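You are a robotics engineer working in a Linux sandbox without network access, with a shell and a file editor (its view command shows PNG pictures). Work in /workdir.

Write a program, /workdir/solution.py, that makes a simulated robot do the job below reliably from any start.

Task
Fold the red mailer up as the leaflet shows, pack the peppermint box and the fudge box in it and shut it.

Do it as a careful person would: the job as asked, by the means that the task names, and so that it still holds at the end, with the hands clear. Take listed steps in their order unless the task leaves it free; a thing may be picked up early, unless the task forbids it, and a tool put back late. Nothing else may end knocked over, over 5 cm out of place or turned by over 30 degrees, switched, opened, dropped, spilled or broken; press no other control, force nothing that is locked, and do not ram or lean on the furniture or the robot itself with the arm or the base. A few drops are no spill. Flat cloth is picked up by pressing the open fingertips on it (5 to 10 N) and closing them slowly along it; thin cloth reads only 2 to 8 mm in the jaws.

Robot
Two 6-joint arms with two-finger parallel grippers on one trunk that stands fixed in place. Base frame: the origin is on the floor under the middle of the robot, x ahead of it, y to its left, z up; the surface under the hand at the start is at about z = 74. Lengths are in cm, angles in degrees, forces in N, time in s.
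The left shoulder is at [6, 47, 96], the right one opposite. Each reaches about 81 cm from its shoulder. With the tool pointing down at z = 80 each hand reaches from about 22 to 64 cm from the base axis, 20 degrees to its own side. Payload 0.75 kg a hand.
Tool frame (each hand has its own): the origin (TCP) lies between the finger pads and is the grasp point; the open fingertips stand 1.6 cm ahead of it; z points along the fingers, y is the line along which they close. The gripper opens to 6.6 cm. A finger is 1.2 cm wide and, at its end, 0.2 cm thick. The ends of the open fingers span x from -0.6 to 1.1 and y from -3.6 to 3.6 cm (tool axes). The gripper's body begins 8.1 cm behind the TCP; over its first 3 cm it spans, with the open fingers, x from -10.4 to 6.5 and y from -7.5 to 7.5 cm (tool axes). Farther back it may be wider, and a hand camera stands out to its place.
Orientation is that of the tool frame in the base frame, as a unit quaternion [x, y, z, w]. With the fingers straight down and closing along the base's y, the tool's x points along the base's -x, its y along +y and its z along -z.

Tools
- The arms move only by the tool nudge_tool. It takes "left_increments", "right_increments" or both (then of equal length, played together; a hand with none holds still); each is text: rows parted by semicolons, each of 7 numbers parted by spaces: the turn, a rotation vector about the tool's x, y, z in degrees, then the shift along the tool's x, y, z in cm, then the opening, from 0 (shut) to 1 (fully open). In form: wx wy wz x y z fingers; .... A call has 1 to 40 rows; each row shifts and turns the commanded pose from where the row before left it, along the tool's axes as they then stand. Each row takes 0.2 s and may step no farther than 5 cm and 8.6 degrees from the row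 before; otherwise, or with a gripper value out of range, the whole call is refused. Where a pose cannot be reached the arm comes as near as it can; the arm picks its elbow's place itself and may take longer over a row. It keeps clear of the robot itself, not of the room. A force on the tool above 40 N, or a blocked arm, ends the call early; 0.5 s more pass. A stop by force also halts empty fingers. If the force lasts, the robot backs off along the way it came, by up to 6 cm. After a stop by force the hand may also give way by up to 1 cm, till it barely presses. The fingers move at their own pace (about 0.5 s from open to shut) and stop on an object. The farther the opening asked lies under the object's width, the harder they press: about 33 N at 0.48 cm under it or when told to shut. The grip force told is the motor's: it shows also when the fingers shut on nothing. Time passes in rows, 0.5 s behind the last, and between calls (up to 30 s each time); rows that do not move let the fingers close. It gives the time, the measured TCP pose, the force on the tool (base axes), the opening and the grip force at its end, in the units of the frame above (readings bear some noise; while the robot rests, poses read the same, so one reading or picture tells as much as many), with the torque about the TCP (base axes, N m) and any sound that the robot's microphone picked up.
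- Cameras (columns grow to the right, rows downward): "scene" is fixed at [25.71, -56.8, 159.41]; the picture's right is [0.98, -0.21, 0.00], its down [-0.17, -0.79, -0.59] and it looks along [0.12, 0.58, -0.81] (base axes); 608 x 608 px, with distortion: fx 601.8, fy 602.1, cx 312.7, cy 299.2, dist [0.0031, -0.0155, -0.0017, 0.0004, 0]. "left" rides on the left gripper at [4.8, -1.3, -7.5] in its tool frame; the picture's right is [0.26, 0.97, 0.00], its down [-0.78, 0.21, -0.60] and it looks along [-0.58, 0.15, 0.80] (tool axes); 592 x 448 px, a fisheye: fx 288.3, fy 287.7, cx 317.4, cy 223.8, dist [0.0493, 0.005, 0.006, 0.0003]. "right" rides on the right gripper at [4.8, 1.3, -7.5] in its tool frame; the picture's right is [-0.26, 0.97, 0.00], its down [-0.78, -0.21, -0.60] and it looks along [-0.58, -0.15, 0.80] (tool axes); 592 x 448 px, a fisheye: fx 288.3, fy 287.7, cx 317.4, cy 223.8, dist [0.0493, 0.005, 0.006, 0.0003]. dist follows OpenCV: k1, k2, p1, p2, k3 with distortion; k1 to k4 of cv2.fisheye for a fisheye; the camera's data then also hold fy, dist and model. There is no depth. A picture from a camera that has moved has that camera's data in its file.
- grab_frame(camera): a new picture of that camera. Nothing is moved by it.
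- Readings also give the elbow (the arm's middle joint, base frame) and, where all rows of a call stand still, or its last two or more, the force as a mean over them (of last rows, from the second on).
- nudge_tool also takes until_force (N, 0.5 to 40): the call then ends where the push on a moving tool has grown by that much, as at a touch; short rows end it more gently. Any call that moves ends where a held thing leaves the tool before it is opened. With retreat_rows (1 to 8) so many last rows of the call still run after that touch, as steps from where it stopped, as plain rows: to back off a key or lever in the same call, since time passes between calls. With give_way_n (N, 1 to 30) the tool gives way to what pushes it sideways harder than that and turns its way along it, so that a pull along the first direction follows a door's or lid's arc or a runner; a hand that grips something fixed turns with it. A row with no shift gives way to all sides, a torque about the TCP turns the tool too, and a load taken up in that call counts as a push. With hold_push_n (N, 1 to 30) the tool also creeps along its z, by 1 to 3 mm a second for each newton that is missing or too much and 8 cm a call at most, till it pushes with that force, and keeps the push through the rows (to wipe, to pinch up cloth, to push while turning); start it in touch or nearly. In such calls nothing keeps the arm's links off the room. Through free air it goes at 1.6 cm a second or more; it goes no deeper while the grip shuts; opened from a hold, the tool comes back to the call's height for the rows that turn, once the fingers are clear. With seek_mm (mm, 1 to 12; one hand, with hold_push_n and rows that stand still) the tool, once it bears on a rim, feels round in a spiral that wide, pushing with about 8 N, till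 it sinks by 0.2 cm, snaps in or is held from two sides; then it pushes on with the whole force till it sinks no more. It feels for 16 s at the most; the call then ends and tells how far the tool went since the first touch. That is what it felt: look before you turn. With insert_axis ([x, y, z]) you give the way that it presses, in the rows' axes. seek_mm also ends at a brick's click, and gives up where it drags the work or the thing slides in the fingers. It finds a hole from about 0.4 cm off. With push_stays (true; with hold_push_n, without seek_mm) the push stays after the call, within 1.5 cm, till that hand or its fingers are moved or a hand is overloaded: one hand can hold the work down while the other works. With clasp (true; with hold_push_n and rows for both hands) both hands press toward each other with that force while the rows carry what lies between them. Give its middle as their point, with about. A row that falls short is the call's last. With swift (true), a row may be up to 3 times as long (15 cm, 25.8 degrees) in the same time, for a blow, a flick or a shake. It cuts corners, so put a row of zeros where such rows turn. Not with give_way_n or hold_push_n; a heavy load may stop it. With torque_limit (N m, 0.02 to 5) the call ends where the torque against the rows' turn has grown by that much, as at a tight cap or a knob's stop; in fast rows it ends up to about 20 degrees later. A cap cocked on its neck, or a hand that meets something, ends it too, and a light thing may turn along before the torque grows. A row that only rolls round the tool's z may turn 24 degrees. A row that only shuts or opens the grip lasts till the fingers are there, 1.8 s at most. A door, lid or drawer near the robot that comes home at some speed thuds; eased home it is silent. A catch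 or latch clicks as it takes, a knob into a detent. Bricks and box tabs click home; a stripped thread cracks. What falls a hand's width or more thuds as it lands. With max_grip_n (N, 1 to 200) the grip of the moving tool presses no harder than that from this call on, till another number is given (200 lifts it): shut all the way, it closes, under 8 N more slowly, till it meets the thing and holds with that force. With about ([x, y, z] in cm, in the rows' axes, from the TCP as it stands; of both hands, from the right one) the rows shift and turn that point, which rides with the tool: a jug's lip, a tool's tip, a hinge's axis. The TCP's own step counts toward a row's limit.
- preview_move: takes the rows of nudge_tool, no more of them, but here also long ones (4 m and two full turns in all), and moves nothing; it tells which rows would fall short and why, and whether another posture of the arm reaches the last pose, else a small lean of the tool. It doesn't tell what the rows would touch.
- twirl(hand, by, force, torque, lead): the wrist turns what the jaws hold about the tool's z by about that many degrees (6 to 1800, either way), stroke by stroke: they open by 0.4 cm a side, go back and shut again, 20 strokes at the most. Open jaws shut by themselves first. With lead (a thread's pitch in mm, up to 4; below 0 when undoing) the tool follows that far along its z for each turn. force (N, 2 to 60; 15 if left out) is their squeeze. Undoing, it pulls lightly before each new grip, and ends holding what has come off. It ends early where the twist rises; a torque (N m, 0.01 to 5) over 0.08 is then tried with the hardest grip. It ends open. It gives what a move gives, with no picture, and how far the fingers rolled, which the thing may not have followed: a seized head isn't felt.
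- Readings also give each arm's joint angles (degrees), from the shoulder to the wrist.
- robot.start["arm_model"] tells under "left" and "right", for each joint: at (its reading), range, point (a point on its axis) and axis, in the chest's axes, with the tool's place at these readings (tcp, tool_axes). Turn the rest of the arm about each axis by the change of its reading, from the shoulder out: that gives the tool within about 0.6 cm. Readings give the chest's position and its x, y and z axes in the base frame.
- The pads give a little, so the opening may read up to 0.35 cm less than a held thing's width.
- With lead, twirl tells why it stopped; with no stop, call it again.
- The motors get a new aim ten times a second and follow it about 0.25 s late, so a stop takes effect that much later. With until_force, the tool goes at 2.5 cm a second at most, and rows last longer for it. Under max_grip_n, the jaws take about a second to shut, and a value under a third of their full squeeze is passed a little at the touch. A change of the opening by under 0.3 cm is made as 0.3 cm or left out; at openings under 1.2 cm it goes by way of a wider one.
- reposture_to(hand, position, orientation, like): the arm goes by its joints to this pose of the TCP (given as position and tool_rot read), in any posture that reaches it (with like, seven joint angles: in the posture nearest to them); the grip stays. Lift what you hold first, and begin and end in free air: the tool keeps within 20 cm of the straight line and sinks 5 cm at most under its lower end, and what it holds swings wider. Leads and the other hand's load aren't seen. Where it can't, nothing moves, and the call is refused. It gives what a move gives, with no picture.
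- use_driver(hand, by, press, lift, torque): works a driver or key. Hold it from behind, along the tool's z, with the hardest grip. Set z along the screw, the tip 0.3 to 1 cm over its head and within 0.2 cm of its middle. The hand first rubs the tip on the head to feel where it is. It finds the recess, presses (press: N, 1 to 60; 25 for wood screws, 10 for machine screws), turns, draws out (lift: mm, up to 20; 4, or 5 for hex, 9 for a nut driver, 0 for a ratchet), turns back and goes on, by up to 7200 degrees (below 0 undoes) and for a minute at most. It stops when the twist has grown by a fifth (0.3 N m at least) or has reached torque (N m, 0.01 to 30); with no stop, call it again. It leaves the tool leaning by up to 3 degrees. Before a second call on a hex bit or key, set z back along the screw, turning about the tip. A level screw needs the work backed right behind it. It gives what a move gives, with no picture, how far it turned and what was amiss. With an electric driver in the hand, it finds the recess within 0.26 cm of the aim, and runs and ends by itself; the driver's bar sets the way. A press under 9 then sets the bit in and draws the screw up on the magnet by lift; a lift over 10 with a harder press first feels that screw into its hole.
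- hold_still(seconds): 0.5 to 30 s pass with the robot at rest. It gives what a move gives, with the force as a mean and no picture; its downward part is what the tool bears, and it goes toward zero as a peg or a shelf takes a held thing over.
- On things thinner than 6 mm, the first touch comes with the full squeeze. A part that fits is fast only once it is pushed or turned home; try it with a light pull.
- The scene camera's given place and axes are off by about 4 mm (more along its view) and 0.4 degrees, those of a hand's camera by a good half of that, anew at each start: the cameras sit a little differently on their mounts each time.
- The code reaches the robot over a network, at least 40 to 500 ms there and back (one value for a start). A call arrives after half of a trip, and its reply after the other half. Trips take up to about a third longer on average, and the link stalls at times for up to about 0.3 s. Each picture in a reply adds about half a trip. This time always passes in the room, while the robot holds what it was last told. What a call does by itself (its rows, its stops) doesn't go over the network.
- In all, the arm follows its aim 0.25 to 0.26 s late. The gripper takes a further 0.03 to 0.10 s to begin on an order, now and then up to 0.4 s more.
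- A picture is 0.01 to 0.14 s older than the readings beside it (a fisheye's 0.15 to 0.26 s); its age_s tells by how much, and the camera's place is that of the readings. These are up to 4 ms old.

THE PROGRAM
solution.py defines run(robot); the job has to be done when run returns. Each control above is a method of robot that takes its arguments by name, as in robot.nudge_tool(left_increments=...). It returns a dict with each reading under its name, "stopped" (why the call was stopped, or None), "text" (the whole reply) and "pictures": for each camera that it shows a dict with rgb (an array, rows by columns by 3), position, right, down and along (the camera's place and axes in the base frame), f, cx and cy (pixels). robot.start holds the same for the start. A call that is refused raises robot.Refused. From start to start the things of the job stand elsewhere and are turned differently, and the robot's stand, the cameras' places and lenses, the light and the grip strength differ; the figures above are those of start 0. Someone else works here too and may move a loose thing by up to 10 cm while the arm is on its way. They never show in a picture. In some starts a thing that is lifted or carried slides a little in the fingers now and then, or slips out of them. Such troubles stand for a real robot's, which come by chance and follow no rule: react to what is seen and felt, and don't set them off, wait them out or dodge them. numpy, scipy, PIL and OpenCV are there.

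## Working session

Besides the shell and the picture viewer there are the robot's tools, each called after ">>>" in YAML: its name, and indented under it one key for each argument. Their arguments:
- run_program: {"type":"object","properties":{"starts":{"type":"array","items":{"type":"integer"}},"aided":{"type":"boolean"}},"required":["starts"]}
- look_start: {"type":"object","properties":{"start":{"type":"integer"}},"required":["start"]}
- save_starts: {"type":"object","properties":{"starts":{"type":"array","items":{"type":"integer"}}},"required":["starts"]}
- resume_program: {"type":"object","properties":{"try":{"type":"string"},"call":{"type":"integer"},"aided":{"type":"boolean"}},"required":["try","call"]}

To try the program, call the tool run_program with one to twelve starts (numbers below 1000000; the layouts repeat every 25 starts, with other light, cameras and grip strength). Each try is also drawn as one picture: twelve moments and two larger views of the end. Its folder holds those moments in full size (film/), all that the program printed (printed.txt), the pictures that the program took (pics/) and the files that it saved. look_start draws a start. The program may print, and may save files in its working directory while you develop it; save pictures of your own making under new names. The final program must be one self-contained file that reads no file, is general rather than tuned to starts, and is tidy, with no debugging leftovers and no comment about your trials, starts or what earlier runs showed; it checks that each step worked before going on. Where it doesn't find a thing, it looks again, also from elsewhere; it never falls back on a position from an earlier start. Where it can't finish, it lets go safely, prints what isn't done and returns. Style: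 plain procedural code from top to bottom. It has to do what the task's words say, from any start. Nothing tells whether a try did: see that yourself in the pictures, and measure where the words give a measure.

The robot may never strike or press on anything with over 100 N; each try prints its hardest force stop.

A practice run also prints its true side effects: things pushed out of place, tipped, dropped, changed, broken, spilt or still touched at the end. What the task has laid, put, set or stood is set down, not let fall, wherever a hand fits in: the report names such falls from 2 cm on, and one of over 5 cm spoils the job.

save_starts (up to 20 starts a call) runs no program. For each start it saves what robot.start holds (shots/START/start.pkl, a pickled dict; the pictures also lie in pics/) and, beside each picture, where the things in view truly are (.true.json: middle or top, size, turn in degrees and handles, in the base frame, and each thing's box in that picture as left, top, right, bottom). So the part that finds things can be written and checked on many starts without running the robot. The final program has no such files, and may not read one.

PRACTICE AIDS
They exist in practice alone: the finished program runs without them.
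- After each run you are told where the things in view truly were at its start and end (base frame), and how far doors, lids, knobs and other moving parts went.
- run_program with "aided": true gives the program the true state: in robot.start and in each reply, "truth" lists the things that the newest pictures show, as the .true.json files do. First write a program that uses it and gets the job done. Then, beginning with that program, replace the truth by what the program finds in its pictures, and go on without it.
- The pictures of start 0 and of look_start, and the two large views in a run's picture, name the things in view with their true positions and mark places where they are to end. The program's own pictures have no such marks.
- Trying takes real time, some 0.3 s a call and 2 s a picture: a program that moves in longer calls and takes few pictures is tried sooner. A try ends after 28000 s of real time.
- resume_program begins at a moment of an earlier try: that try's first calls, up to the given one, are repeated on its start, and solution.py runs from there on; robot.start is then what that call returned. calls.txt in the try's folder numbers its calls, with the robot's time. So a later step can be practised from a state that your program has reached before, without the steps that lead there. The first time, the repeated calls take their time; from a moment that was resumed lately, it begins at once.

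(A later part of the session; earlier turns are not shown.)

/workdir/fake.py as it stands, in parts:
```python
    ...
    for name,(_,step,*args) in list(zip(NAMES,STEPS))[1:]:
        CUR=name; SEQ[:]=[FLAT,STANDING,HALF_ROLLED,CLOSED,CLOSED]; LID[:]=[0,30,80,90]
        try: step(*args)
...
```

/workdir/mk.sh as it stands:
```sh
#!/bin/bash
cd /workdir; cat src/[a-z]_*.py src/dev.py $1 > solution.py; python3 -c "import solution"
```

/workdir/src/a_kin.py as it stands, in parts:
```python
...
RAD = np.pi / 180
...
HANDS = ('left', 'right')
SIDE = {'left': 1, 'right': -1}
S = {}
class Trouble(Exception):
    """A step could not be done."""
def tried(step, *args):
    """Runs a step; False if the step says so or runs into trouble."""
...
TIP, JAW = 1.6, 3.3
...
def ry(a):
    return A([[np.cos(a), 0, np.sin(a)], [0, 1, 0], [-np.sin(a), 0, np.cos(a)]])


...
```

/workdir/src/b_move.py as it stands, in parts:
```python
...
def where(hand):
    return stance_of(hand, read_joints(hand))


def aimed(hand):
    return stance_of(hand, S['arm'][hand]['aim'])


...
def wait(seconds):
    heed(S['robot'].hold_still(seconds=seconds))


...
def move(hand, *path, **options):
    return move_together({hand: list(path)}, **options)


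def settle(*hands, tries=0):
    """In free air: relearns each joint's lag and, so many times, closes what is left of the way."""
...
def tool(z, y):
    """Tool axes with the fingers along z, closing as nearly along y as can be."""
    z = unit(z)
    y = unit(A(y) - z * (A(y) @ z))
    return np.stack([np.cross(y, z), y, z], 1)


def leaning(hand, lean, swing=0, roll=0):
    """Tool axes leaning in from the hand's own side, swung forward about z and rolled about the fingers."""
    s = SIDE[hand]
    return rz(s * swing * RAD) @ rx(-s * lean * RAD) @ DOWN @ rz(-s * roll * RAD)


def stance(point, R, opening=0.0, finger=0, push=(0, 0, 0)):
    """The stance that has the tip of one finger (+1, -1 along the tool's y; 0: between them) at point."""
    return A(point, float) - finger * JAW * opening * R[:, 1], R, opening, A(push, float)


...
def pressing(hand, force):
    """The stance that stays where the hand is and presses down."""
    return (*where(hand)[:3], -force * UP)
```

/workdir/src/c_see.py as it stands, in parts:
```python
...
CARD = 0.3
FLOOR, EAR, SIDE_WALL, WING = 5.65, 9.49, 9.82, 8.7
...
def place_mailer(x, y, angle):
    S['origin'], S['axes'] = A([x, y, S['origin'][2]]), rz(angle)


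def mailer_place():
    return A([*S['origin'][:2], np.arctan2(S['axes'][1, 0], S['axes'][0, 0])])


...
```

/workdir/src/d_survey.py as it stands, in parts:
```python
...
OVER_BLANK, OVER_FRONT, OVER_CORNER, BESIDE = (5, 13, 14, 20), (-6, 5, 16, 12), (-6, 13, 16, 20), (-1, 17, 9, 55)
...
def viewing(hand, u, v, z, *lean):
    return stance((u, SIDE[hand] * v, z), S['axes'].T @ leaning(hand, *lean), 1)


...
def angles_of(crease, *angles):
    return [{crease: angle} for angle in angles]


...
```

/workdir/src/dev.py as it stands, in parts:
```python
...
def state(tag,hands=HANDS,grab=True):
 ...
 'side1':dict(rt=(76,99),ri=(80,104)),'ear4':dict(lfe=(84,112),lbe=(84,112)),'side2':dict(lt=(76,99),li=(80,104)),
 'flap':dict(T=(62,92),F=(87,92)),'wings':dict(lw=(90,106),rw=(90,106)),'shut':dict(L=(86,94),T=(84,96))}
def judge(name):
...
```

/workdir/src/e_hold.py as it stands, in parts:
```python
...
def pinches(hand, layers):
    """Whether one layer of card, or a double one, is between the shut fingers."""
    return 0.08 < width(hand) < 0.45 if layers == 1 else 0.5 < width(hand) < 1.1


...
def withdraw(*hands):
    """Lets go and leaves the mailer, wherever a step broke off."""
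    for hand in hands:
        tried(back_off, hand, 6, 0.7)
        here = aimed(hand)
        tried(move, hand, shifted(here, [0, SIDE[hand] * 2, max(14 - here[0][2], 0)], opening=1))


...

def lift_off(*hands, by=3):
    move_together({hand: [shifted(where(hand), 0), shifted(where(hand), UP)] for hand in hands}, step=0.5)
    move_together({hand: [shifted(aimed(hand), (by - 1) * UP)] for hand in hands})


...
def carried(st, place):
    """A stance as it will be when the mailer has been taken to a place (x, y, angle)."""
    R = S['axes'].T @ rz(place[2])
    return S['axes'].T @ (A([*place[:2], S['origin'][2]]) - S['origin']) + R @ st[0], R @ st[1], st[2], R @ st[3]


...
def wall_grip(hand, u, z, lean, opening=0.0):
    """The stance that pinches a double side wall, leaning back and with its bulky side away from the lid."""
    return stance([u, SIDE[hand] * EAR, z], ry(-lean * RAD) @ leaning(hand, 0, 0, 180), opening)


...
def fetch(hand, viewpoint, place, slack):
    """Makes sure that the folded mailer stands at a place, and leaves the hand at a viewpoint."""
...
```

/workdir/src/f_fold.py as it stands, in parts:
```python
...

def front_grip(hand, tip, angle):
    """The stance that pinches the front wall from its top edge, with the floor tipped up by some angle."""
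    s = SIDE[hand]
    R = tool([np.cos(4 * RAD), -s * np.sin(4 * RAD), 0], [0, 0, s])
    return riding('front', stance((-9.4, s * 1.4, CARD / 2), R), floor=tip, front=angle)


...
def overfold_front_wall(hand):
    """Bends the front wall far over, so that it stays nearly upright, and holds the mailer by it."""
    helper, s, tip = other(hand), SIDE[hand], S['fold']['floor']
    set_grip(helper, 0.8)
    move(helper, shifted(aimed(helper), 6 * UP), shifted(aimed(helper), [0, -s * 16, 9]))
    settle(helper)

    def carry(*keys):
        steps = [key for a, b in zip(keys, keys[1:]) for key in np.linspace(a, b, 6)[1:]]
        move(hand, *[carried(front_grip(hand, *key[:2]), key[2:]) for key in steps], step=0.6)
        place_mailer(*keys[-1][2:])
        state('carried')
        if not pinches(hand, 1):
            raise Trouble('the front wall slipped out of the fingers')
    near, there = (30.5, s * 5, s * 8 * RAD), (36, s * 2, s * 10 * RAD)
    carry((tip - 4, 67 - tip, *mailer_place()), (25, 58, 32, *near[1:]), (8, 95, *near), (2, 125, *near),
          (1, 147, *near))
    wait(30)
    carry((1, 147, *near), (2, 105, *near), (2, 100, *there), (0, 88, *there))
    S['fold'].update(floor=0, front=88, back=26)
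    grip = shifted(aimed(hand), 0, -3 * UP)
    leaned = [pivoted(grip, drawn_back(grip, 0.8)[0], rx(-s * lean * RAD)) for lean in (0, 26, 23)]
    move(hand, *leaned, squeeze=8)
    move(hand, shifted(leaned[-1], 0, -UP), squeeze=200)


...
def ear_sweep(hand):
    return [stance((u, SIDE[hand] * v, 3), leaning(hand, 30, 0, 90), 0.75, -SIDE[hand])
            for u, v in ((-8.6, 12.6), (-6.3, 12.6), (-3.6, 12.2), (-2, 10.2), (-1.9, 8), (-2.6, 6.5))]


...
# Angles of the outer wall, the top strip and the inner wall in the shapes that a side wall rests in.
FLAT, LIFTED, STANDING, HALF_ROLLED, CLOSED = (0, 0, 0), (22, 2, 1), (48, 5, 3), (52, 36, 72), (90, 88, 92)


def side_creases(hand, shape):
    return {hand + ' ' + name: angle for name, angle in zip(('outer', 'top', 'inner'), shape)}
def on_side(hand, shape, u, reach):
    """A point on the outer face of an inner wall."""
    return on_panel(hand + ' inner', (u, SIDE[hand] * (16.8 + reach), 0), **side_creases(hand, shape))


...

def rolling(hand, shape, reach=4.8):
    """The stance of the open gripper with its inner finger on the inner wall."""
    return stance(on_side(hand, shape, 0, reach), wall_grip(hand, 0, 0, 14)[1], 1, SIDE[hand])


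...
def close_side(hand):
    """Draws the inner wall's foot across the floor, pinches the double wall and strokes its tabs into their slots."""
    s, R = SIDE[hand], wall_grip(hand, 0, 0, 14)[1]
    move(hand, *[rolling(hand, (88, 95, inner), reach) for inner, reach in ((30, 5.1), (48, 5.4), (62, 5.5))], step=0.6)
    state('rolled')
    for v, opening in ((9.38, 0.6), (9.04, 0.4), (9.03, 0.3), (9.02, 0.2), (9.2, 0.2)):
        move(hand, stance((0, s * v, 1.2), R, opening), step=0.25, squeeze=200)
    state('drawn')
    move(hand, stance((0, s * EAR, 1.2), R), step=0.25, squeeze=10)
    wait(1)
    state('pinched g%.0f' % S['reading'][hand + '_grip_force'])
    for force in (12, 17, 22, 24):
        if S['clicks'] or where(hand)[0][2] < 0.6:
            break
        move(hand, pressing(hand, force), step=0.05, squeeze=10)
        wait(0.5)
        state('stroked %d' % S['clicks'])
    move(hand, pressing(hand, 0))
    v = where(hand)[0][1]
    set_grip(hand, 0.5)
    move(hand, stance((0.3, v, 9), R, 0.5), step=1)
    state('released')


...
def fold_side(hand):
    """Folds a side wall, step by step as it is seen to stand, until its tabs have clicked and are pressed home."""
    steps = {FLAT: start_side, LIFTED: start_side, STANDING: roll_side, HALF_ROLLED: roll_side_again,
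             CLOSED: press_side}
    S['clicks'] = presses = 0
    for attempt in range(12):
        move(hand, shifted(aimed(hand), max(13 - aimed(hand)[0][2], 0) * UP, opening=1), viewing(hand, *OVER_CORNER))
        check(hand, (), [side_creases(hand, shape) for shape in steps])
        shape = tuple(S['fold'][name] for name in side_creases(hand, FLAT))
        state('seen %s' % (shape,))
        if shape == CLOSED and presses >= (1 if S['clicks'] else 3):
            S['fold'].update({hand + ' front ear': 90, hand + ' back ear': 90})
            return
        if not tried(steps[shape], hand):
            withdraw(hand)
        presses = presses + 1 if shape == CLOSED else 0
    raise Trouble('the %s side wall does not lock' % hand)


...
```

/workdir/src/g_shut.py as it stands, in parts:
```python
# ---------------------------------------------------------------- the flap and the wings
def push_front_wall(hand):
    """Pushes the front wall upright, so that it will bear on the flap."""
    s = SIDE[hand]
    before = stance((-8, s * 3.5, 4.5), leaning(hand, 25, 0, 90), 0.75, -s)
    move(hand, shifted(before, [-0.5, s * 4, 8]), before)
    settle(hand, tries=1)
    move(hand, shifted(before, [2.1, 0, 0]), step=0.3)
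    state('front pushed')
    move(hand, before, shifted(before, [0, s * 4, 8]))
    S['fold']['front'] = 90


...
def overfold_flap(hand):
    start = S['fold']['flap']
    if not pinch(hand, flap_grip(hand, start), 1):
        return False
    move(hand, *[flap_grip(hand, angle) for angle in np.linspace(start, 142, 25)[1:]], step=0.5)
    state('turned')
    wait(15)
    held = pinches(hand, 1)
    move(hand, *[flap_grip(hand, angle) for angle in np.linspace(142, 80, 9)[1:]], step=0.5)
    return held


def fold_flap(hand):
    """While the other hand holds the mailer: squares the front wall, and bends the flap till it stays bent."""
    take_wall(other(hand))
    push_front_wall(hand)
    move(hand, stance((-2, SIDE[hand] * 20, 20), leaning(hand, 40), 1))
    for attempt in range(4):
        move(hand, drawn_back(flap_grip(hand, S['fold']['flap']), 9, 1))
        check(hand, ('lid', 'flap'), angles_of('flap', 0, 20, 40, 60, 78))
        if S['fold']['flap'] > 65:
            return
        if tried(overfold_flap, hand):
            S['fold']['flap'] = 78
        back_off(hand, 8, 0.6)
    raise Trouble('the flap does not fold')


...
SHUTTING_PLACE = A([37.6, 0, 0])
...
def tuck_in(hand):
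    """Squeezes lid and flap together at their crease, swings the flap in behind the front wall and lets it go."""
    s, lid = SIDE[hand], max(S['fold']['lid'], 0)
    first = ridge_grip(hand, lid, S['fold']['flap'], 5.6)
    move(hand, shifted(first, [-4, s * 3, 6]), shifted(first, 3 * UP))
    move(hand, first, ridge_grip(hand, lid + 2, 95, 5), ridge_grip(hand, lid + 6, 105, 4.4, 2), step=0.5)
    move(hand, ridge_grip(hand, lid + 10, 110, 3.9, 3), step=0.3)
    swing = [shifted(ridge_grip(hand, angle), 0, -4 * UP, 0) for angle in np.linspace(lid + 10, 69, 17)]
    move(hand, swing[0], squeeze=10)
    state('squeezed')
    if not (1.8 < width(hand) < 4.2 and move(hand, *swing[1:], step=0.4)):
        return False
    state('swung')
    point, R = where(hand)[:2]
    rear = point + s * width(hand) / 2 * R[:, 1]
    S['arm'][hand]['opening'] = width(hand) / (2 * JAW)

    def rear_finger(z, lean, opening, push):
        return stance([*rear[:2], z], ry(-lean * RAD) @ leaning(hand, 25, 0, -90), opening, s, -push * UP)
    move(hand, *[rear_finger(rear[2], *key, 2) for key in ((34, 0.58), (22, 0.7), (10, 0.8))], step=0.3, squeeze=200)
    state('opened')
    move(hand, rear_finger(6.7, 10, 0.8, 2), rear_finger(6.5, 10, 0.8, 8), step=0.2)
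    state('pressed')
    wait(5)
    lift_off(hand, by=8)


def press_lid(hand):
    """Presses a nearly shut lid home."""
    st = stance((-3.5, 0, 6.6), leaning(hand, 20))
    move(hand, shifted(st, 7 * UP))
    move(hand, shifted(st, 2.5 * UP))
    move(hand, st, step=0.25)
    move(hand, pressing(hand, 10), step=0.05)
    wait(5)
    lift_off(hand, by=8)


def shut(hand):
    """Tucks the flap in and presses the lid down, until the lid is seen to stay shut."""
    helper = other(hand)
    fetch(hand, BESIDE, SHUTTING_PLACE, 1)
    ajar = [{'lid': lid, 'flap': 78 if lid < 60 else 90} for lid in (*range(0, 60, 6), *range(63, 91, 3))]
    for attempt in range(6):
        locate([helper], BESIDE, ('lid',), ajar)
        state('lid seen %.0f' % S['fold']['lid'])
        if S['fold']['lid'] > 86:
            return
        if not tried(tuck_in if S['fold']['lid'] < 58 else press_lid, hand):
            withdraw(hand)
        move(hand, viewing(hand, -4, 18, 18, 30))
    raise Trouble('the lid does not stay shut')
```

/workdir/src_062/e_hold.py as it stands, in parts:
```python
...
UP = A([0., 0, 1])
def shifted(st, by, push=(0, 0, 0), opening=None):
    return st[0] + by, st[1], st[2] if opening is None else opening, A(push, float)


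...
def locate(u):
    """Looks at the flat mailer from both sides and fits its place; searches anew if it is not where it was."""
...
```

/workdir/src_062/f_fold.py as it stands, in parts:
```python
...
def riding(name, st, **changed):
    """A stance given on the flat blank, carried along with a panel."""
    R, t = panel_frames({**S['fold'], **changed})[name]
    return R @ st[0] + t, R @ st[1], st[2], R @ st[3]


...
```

```bash
cd /workdir
python3 - <<'EOF'
import re
def sub(f,a,b,n=1):
    s=open(f).read(); assert s.count(a)>=1,(f,a); open(f,'w').write(s.replace(a,b) if n==0 else s.replace(a,b,n))
f='src/f_fold.py'
sub(f,'''def front_grip(hand, tip, angle):
    """The stance that pinches the front wall from its top edge, with the floor tipped up by some angle."""
    s = SIDE[hand]
    R = tool([np.cos(4 * RAD), -s * np.sin(4 * RAD), 0], [0, 0, s])
    return riding('front', stance((-9.4, s * 1.4, CARD / 2), R), floor=tip, front=angle)
''','''def front_grip(hand, tip, angle, height=3.75):
    """The stance that pinches the front wall from its top edge, with the floor tipped up by some angle."""
    s = SIDE[hand]
    R = tool([np.cos(4 * RAD), -s * np.sin(4 * RAD), 0], [0, 0, s])
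    return riding('front', stance((-FLOOR - height, s * 1.4, CARD / 2), R), floor=tip, front=angle)
''')
s=open(f).read()
a=s.index('    def carry(*keys):'); b=s.index('    grip = shifted(aimed(hand), 0, -3 * UP)')
s=s[:a]+'''    def carry(keys, height, press):
        steps = [key for a, b in zip(keys, keys[1:]) for key in np.linspace(a, b, 6)[1:]]
        move(hand, *[shifted(carried(front_grip(hand, *key[:2], height), key[2:]), 0, -press * UP) for key in steps],
             step=0.6)
        place_mailer(*keys[-1][2:])
        state('carried')
        if not pinches(hand, 1):
            raise Trouble('the front wall slipped out of the fingers')
    near, there = (30.5, s * 5, s * 8 * RAD), (36, s * 2, s * 10 * RAD)
    carry([(tip - 4, 67 - tip, *mailer_place()), (25, 58, 32, *near[1:]), (8, 84, *near), (3, 90, *near)], 3.75, 0)
    set_down(hand, 5)
    height = where(hand)[0][2] - CARD / 2
    carry([(0, 93, *near), (0, 125, *near), (0, 149, *near)], height, 3)
    tried(set_down, hand, 7)
    wait(30)
    state('held')
    carry([(0, 149, *near), (2, 105, *near), (2, 100, *there), (0, 88, *there)], height, 0)
    S['fold'].update(floor=0, front=88, back=26)
'''+s[b:]
s=s.replace('''    move(hand, shifted(leaned[-1], 0, -UP), squeeze=200)
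''','''    move(hand, leaned[-1], squeeze=200)
    set_down(hand, 3)
''')
s=s.replace("leaning(hand, 30, 0, 90), 0.75, -SIDE[hand])\n","leaning(hand, 30, 0, 90), 0.85, -SIDE[hand])\n")
a=s.index('def rolling('); b=s.index("    state('rolled')")
s=s[:a]+'''def rolling(hand, shape, reach=4.8, backed=False):
    """The stance with the inner finger on the inner wall, and the outer one wide open or backing the outer wall."""
    point = on_side(hand, shape, 0, reach)
    opening = (SIDE_WALL + 0.5 - abs(point[1])) / (2 * JAW) if backed else 1
    return stance(point, wall_grip(hand, 0, 0, 14)[1], opening, SIDE[hand])


def roll_side(hand):
    """Pushes a standing side wall upright and rolls its inner wall over the ears."""
    first = shifted(rolling(hand, (42, 3, 3)), [0, SIDE[hand] * 2.5, 0])
    move(hand, shifted(first, 7 * UP), first)
    settle(hand, tries=2)
    shapes = (60, 7, 7), (75, 9, 9), (88, 15, 12), (89, 45, 12), (88, 70, 12), (88, 95, 12)
    move(hand, *[rolling(hand, shape) for shape in shapes], step=0.6)
    move(hand, *[rolling(hand, (88, 95, inner), reach) for inner, reach in ROLL], step=0.6)
    close_side(hand)


def roll_side_again(hand):
    """Pushes a half rolled side wall upright with the outer finger, so that the inner one comes onto it."""
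    s = SIDE[hand]
    R = ry(-14 * RAD) @ leaning(hand, 24, 0, 204)
    move(hand, stance((0, s * 19, 12), R, 1, -s), stance((0, s * 18, 4.5), R, 1, -s))
    settle(hand, tries=1)
    move(hand, stance((0, s * 10.3, 5.2), R, 0.9, -s), step=0.5)
    state('upright')
    move(hand, *[rolling(hand, (88, 95, inner), reach, True) for inner, reach in ((12, 4.6), *ROLL)], step=0.25)
    close_side(hand)


def close_side(hand):
    """Draws the inner wall's foot across the floor, pinches the double wall and strokes its tabs into their slots."""
    s, R = SIDE[hand], wall_grip(hand, 0, 0, 14)[1]
'''+s[b:]
s=s.replace('''(52, 36, 72), (90, 88, 92)
''','''(52, 36, 72), (90, 88, 92)
# Angles of the inner wall as it is rolled down, and how far from its crease the finger is then.
ROLL = (30, 5.1), (48, 5.4), (62, 5.5)
''')
s=s.replace('''    for v, opening in ((9.38, 0.6), (9.04, 0.4), (9.03, 0.3), (9.02, 0.2), (9.2, 0.2)):
        move(hand, stance((0, s * v, 1.2), R, opening), step=0.25, squeeze=200)
''','''    for v, opening in ((7.4, 0.6), (7.72, 0.4), (8.04, 0.3), (8.36, 0.2), (8.54, 0.2)):
        move(hand, stance((0, s * v, 1.2), R, min(opening, aimed(hand)[2]), s), step=0.25, squeeze=200)
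''')
s=s.replace('''        if shape == CLOSED and presses >= (1 if S['clicks'] else 3):
            S['fold'].update({hand + ' front ear': 90, hand + ' back ear': 90})
            return
        if not tried(steps[shape], hand):
''','''        if shape == CLOSED and (clicked and presses or presses == 3):
            S['fold'].update({hand + ' front ear': 90, hand + ' back ear': 90})
            return
        clicked = S['clicks'] > 0
        if not tried(steps[shape], hand):
''')
s=s.replace("    S['clicks'] = presses = 0\n","    S['clicks'], presses, clicked = 0, 0, False\n")
open(f,'w').write(s)
sub('src/e_hold.py','''def lift_off(''','''def set_down(hand, force):
    """Lowers what is held until the table bears it."""
    for _ in range(3):
        move(hand, pressing(hand, force), step=0.1)


def lift_off(''')
f='src/g_shut.py'
sub(f,'''def push_front_wall(''','''# The flap is left short of square, so that its spring holds it against the front wall and keeps the lid down.
FLAP_BENT = 68


def push_front_wall(''')
sub(f,'np.linspace(start, 142, 25)[1:]','np.linspace(start, 125, 22)[1:]')
sub(f,'np.linspace(142, 80, 9)[1:]','np.linspace(125, FLAP_BENT, 9)[1:]')
sub(f,"angles_of('flap', 0, 20, 40, 60, 78))\n        if S['fold']['flap'] > 65:","angles_of('flap', 0, 20, 35, 50, FLAP_BENT))\n        if S['fold']['lid'] + S['fold']['flap'] > FLAP_BENT - 11:")
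sub(f,"S['fold']['flap'] = 78","S['fold']['flap'] = FLAP_BENT")
sub(f,"    state('pressed')\n    wait(5)","    state('pressed')\n    wait(30)")
sub(f,"    move(hand, pressing(hand, 10), step=0.05)\n    wait(5)","    move(hand, pressing(hand, 10), step=0.05)\n    wait(30)")
s=open(f).read()
a=s.index('def shut(hand)')
s=s[:a]+'''def shut(hand):
    """Tucks the flap in and presses the lid down, until the lid is seen to stay shut."""
    S['fold'].update(front=90, back=90)
    fetch(hand, BESIDE, SHUTTING_PLACE, 1)
    ajar = [{'lid': lid, 'flap': FLAP_BENT if lid < 60 else 90} for lid in (*range(0, 60, 6), *range(63, 91, 3))]
    for attempt in range(6):
        locate(HANDS, BESIDE, ('lid',), ajar)
        state('lid seen %.0f' % S['fold']['lid'])
        if S['fold']['lid'] > 87:
            return
        if not tried(tuck_in if S['fold']['lid'] < 58 else press_lid, hand):
            withdraw(hand)
        move(hand, viewing(hand, -4, 18, 18, 30))
    raise Trouble('the lid does not stay shut')


'''
open(f,'w').write(s)
sub('src/dev.py',"'flap':dict(T=(62,92)","'flap':dict(T=(58,80)")
sub('fake.py','CLOSED,CLOSED]','CLOSED,CLOSED,CLOSED]')
EOF
./mk.sh exp.py && python3 fake.py front back side1 ear4 shut
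```

```text
sweets  t=   0  apart 0.0 
layout  t=  20  l: lo[10  2 28 -6] hi[41 48 83 50] jump4 plat11.2 r: lo[12  2 30 -5] hi[50 45 90 50] jump3 plat13.0 apart 11.6 tried
ear1    t=  79  l: lo[ 22   6  36 -37] hi[48 79 60 43] jump4 plat14.0 r: lo[12 20 34 24] hi[ 40  28  49 124] jump5 plat13.1 apart 2.7 lay_ear_over
ear2    t= 138  l: lo[22 17 43 35] hi[ 51  21  57 131] jump5 plat13.8 r: lo[ 12   7  32 -50] hi[38 84 52 39] jump4 plat13.4 apart 2.5 lay_ear_over
front   t= 275  l: lo[ 22 -31  17 -50] hi[ 64  48  98 128] jump5 plat2.4 r: lo[ 14 -86  36  20] hi[ 57  21 104 148] jump5 plat1.6 apart 3.9 swing_back_wall
     ('left', 'carry') -0.1 [-6.6  9.4  5.1] F -0.1(f-1 d7.0); lfe -0.1(f+1 d7.0); q[58, 27, 104, 4, 46, -15]
     ('left', 'set_down') -0.1 [-5.4  1.4  4.5] F -0.1(f-1 d7.8); q[60, 40, 80, 5, 57, -23]
back    t= 315  l: lo[ 18 -54  21 -40] hi[ 54  22  93 115] jump4 plat4.3 r: lo[ 9 13 27 24] hi[33 63 89 92] jump4 plat3.4 apart 3.6 sweep_and_clamp
     ('right', 'set_grip') -0.0 [-5.5 -6.5  3. ] F -0.1(f-1 d4.5); rfe -0.0(f-1 d4.8); q[48, 33, 105, 48, 32, 89]
     ('left', 'pinch') 0.5 [7.2 9.5 3.9] L 0.5(big d10.0); T 0.5(big d10.0); lbe -0.1(f-1 d2.8); lw 0.8(big d10.0); q[36, 54, 59, 18, 86, 42]
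side1   t= 460  l: lo[ 33 -60  39 115] hi[ 35 -54  44 122] jump2 plat6.8 r: lo[  10  -26   25 -160] hi[ 40  72  58 157] jump5 plat6.5 apart 2.2 roll_side_again
     ('left', 'start_side') 0.5 [3.1 9.6 3.2] L 0.5(big d10.0); T 0.5(big d10.0); lbe -0.1(f+1 d2.8); lw 0.7(big d10.0); q[63, 34, 105, -56, 42, 117]
     ('right', 'roll_side') -0.1 [ 0.  -9.9  1.8] ro -0.1(f+1 d3.5); rt -0.1(f+1 d4.0); ri -0.1(f+1 d6.2); q[55, 39, 90, -15, 42, -124]
     ('right', 'close_side') -0.1 [ 0.  -9.5  1.2] floor 0.8(f+1 d0.0); rfe -0.1(f-1 d5.8); rbe -0.1(f-1 d3.5); ro 0.5(f+1 d0.0); ri -0.1(f-1 d7.8); q[56, 40, 90, -15, 42, -124]
     ('right', 'set_grip') -0.1 [ 0.  -9.5  1.2] floor 0.8(f-1 d0.0); rfe 0.6(f-1 d3.8); rbe 0.6(f-1 d3.5); ro -0.1(f+1 d3.2); rt 0.1(f+1 d5.2); ri -0.1(f-1 d7.8); q[56, 40, 90, -15, 42, -124]
     ('right', 'roll_side_again') -0.1 [-0.  -8.2  2.1] ro 0.5(f+1 d0.0); ri -0.1(f+1 d5.8); q[57, 40, 87, -15, 44, -124]
ear4    t= 500  l: lo[  9 -54  28  72] hi[ 35  61  53 115] jump5 plat4.7 r: lo[  12  -18   44 -126] hi[38 17 52 31] jump5 plat5.9 apart 4.0 back_off
     ('right', 'pinch') 0.0 [ 0.  -9.5  3. ] rfe -0.1(f+1 d3.2); rbe -0.1(f+1 d1.8); ro -0.1(f+1 d4.0); rt -0.1(f+1 d4.0); ri -0.1(f-1 d4.0); q[55, 34, 97, -18, 44, -103]
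     ('right', 'carry_to') 0.4 [ 0.  -9.5  3.4] rfe -0.1(f+1 d2.5); rbe -0.1(f+1 d1.2); ro -0.1(f+1 d3.5); rt -0.1(f+1 d3.8); ri -0.1(f-1 d3.5); q[55, 33, 97, -18, 45, -104]
     ('left', 'sweep_and_clamp') -0.0 [-5.4  6.5  3. ] F -0.1(f+1 d4.5); lfe -0.0(f+1 d4.8); q[47, 35, 102, 46, 33, 91]
side2   t= 644  l: lo[  12  -25   26 -159] hi[ 42  70  59 155] jump5 plat8.2 r: lo[  31  -18   37 -104] hi[  34  -17   44 -103] jump4 plat5.7 apart 2.1 roll_side_again
setout  t= 657  l: lo[-17   0  50  29] hi[13 18 69 35] jump1 plat10.9 r: lo[ -17  -18   45 -120] hi[38  0 69 29] jump5 plat5.9 apart 10.3 stand_by
pack1   t= 701  l: lo[-17 -31  30 -44] hi[ 53   8  69 102] jump5 plat10.6 r: lo[-17   0  50 -48] hi[26 85 69 29] jump4 plat10.9 apart 4.6 lay_in
pack2   t= 742  l: lo[-17   0  50 -48] hi[26 85 69 29] jump4 plat10.9 r: lo[-17 -25  31 -88] hi[51  8 69 51] jump5 plat10.4 apart 5.1 lay_in
flap    t= 809  l: lo[ -16    1   28 -109] hi[ 45 150  85 126] jump5 plat4.5 r: lo[-15 -52  39 -82] hi[34 -2 68 24] jump4 plat3.2 apart 3.4 push_front_wall
wings   t= 867  l: lo[ 14  68  48 -41] hi[ 40 129  63  65] jump4 plat12.2 r: lo[ 10 -52  39 -83] hi[40 81 63 65] jump4 plat3.2 apart 10.7 sweep_and_clamp
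shut    t=1090  l: lo[  2 -97  18 -82] hi[46 88 87 56] jump5 plat2.1 r: lo[ 23  74  49 -51] hi[24 88 58 53] jump5 plat13.1 apart 13.0 press_lid
     ('left', 'pinch') -0.1 [-1.2  9.5  4. ] F 0.3(f+1 d4.5); lfe -0.1(f+1 d3.8); lo -0.1(f-1 d4.0); lt -0.1(f+1 d4.5); li -0.1(f+1 d4.2); q[64, 33, 104, -53, 39, -75]
     ('left', 'carry_to') 0.2 [-3.1  9.5  4.4] F -0.1(f+1 d3.0); lfe -0.1(f+1 d2.8); lo -0.1(f-1 d3.0); lt -0.1(f+1 d3.0); li -0.1(f+1 d2.8); platform 1.2(big); q[66, 31, 106, -53, 40, -73]
     ('left', 'set_grip') 0.3 [-1.2  9.5  4. ] F 0.3(f+1 d4.5); q[64, 33, 104, -53, 39, -75]
     ('left', 'tuck_in') -0.1 [-5.1  1.5  6.2] L -0.1(rail d10.9); T -0.1(rail d10.9); lw 0.1(rail d10.3); q[58, 30, 100, 13, 24, -46]
     ('left', 'lift_off') -0.1 [-5.1  1.5 11.7] T -0.1(f+1 d4.8); q[58, 24, 98, 10, 32, -42]
     ('left', 'shut') 0.8 [-4.9  5.3 15. ] T 0.8(f+1 d4.5); q[53, 17, 102, 15, 38, -29]
```

>>> resume_program:
  try: "063_start11"
  call: 213
  aided: true

```text
start 11: the program ran to its end; ended at 784 s after 203 calls; force stops 0; side effects: none; picture: runs/064_start11/film.png
truly, at the start (base frame, cm): red mailer middle [36.5, -3.1, 74.1], turned -84.0 degrees; peppermint box middle [37.0, 24.2, 74.8], turned -179.0 degrees; red mailer inside top [36.9, -3.1, 74.3], turned -84.0 degrees; fudge box middle [53.1, -33.5, 74.9], turned 152.0 degrees; red mailer right wall top middle [38.2, -19.5, 74.1], turned to 0.0 degrees (shut 90.0, open 0.0); red mailer right inner wall middle [38.5, -22.9, 74.1], turned to 0.0 degrees (shut 90.0, open 0.0); red mailer right outer wall middle [37.8, -16.0, 74.1], turned to -0.0 degrees (shut 90.0, open 0.0); red mailer right front ear middle [29.1, -15.9, 74.1], turned to -0.0 degrees (shut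 90.0, open 0.0); red mailer left outer wall middle [35.2, 9.8, 74.1], turned to -0.0 degrees (shut 90.0, open 0.0); red mailer left wall top middle [34.9, 13.3, 74.1], turned to 0.0 degrees (shut 90.0, open 0.0); red mailer left inner wall middle [34.6, 16.7, 74.1], turned to 0.0 degrees (shut 90.0, open 0.0); red mailer right back ear middle [46.4, -14.2, 74.1], turned to 0.0 degrees (shut 90.0, open 0.0); red mailer left front ear middle [26.7, 8.0, 74.1], turned to -0.0 degrees (shut 90.0, open 0.0); red mailer left back ear middle [44.0, 9.7, 74.1], turned to 0.0 degrees (shut 90.0, open 0.0); red mailer front wall middle [27.8, -4.0, 74.1], turned to 0.0 degrees (shut 90.0, open 0.0); red mailer back wall middle [45.3, -2.2, 74.1], turned to -0.0 degrees (shut 90.0, open 0.0)
truly, at the end (base frame, cm): red mailer middle [37.6, 0.9, 74.1], turned -72.0 degrees; peppermint box middle [49.9, 41.3, 74.8], turned 96.0 degrees; red mailer inside top [38.0, 1.0, 74.3], turned -72.0 degrees; fudge box middle [53.1, -33.5, 74.9], turned 152.0 degrees; red mailer left inner wall middle [31.5, 19.9, 74.3], turned to 0.4 degrees (shut 90.0, open 0.0); red mailer left wall top middle [32.6, 16.6, 74.2], turned to 0.8 degrees (shut 90.0, open 0.0); red mailer left lid wing middle [48.0, 15.8, 82.1], turned to 0.9 degrees (shut 90.0, open 0.0); red mailer left front ear middle [28.2, 10.5, 77.1], turned to -0.8 degrees (shut 90.0, open 0.0); red mailer left outer wall middle [33.6, 13.3, 74.2], turned to 0.2 degrees (shut 90.0, open 0.0); red mailer left back ear middle [40.6, 12.1, 78.0], turned to 85.2 degrees (shut 90.0, open 0.0); red mailer right wall top middle [41.8, -12.2, 79.4], turned to 36.3 degrees (shut 90.0, open 0.0); red mailer right inner wall middle [40.9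, -9.5, 80.9], turned to 70.5 degrees (shut 90.0, open 0.0); red mailer right front ear middle [37.1, -9.3, 77.5], turned to 88.2 degrees (shut 90.0, open 0.0); red mailer right outer wall middle [41.2, -10.3, 76.6], turned to 51.5 degrees (shut 90.0, open 0.0); red mailer right back ear middle [46.4, -6.2, 78.0], turned to 89.5 degrees (shut 90.0, open 0.0); red mailer lid middle [51.4, 5.3, 82.0], turned to 0.1 degrees (shut 90.0, open 0.0)
truly, parts that move: red mailer right wall top turns from 90 (shut) to 0 (open) degrees: 0 at the start, 0 to 68.9 on the way, 36.3 at the end; red mailer right inner wall turns from 90 (shut) to 0 (open) degrees: 0 at the start, 0 to 120.6 on the way, 70.5 at the end; red mailer right outer wall turns from 90 (shut) to 0 (open) degrees: -0 at the start, -0 to 90.6 on the way, 51.5 at the end; red mailer right front ear turns from 90 (shut) to 0 (open) degrees: -0 at the start, -9.3 to 172 on the way, 88.2 at the end; red mailer left outer wall turns from 90 (shut) to 0 (open) degrees: -0 at the start, -0 to 2.4 on the way, 0.2 at the end; red mailer left wall top turns from 90 (shut) to 0 (open) degrees: 0 at the start, 0 to 1.2 on the way, 0.8 at the end; red mailer left inner wall turns from 90 (shut) to 0 (open) degrees: 0 at the start, 0 to 0.6 on the way, 0.4 at the end; red mailer right back ear turns from 90 (shut) to 0 (open) degrees: 0 at the start, -0.1 to 172 on the way, 89.5 at the end
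Hindered: the right arm cannot take the posture needed.
Hindered: the right arm cannot take the posture needed.
Hindered: the right arm cannot take the posture needed.
Hindered: the right arm cannot take the posture needed.
Hindered: the right arm cannot take the posture needed.
Hindered: the right arm cannot take the posture needed.
Hindered: the right arm cannot take the posture needed.
```

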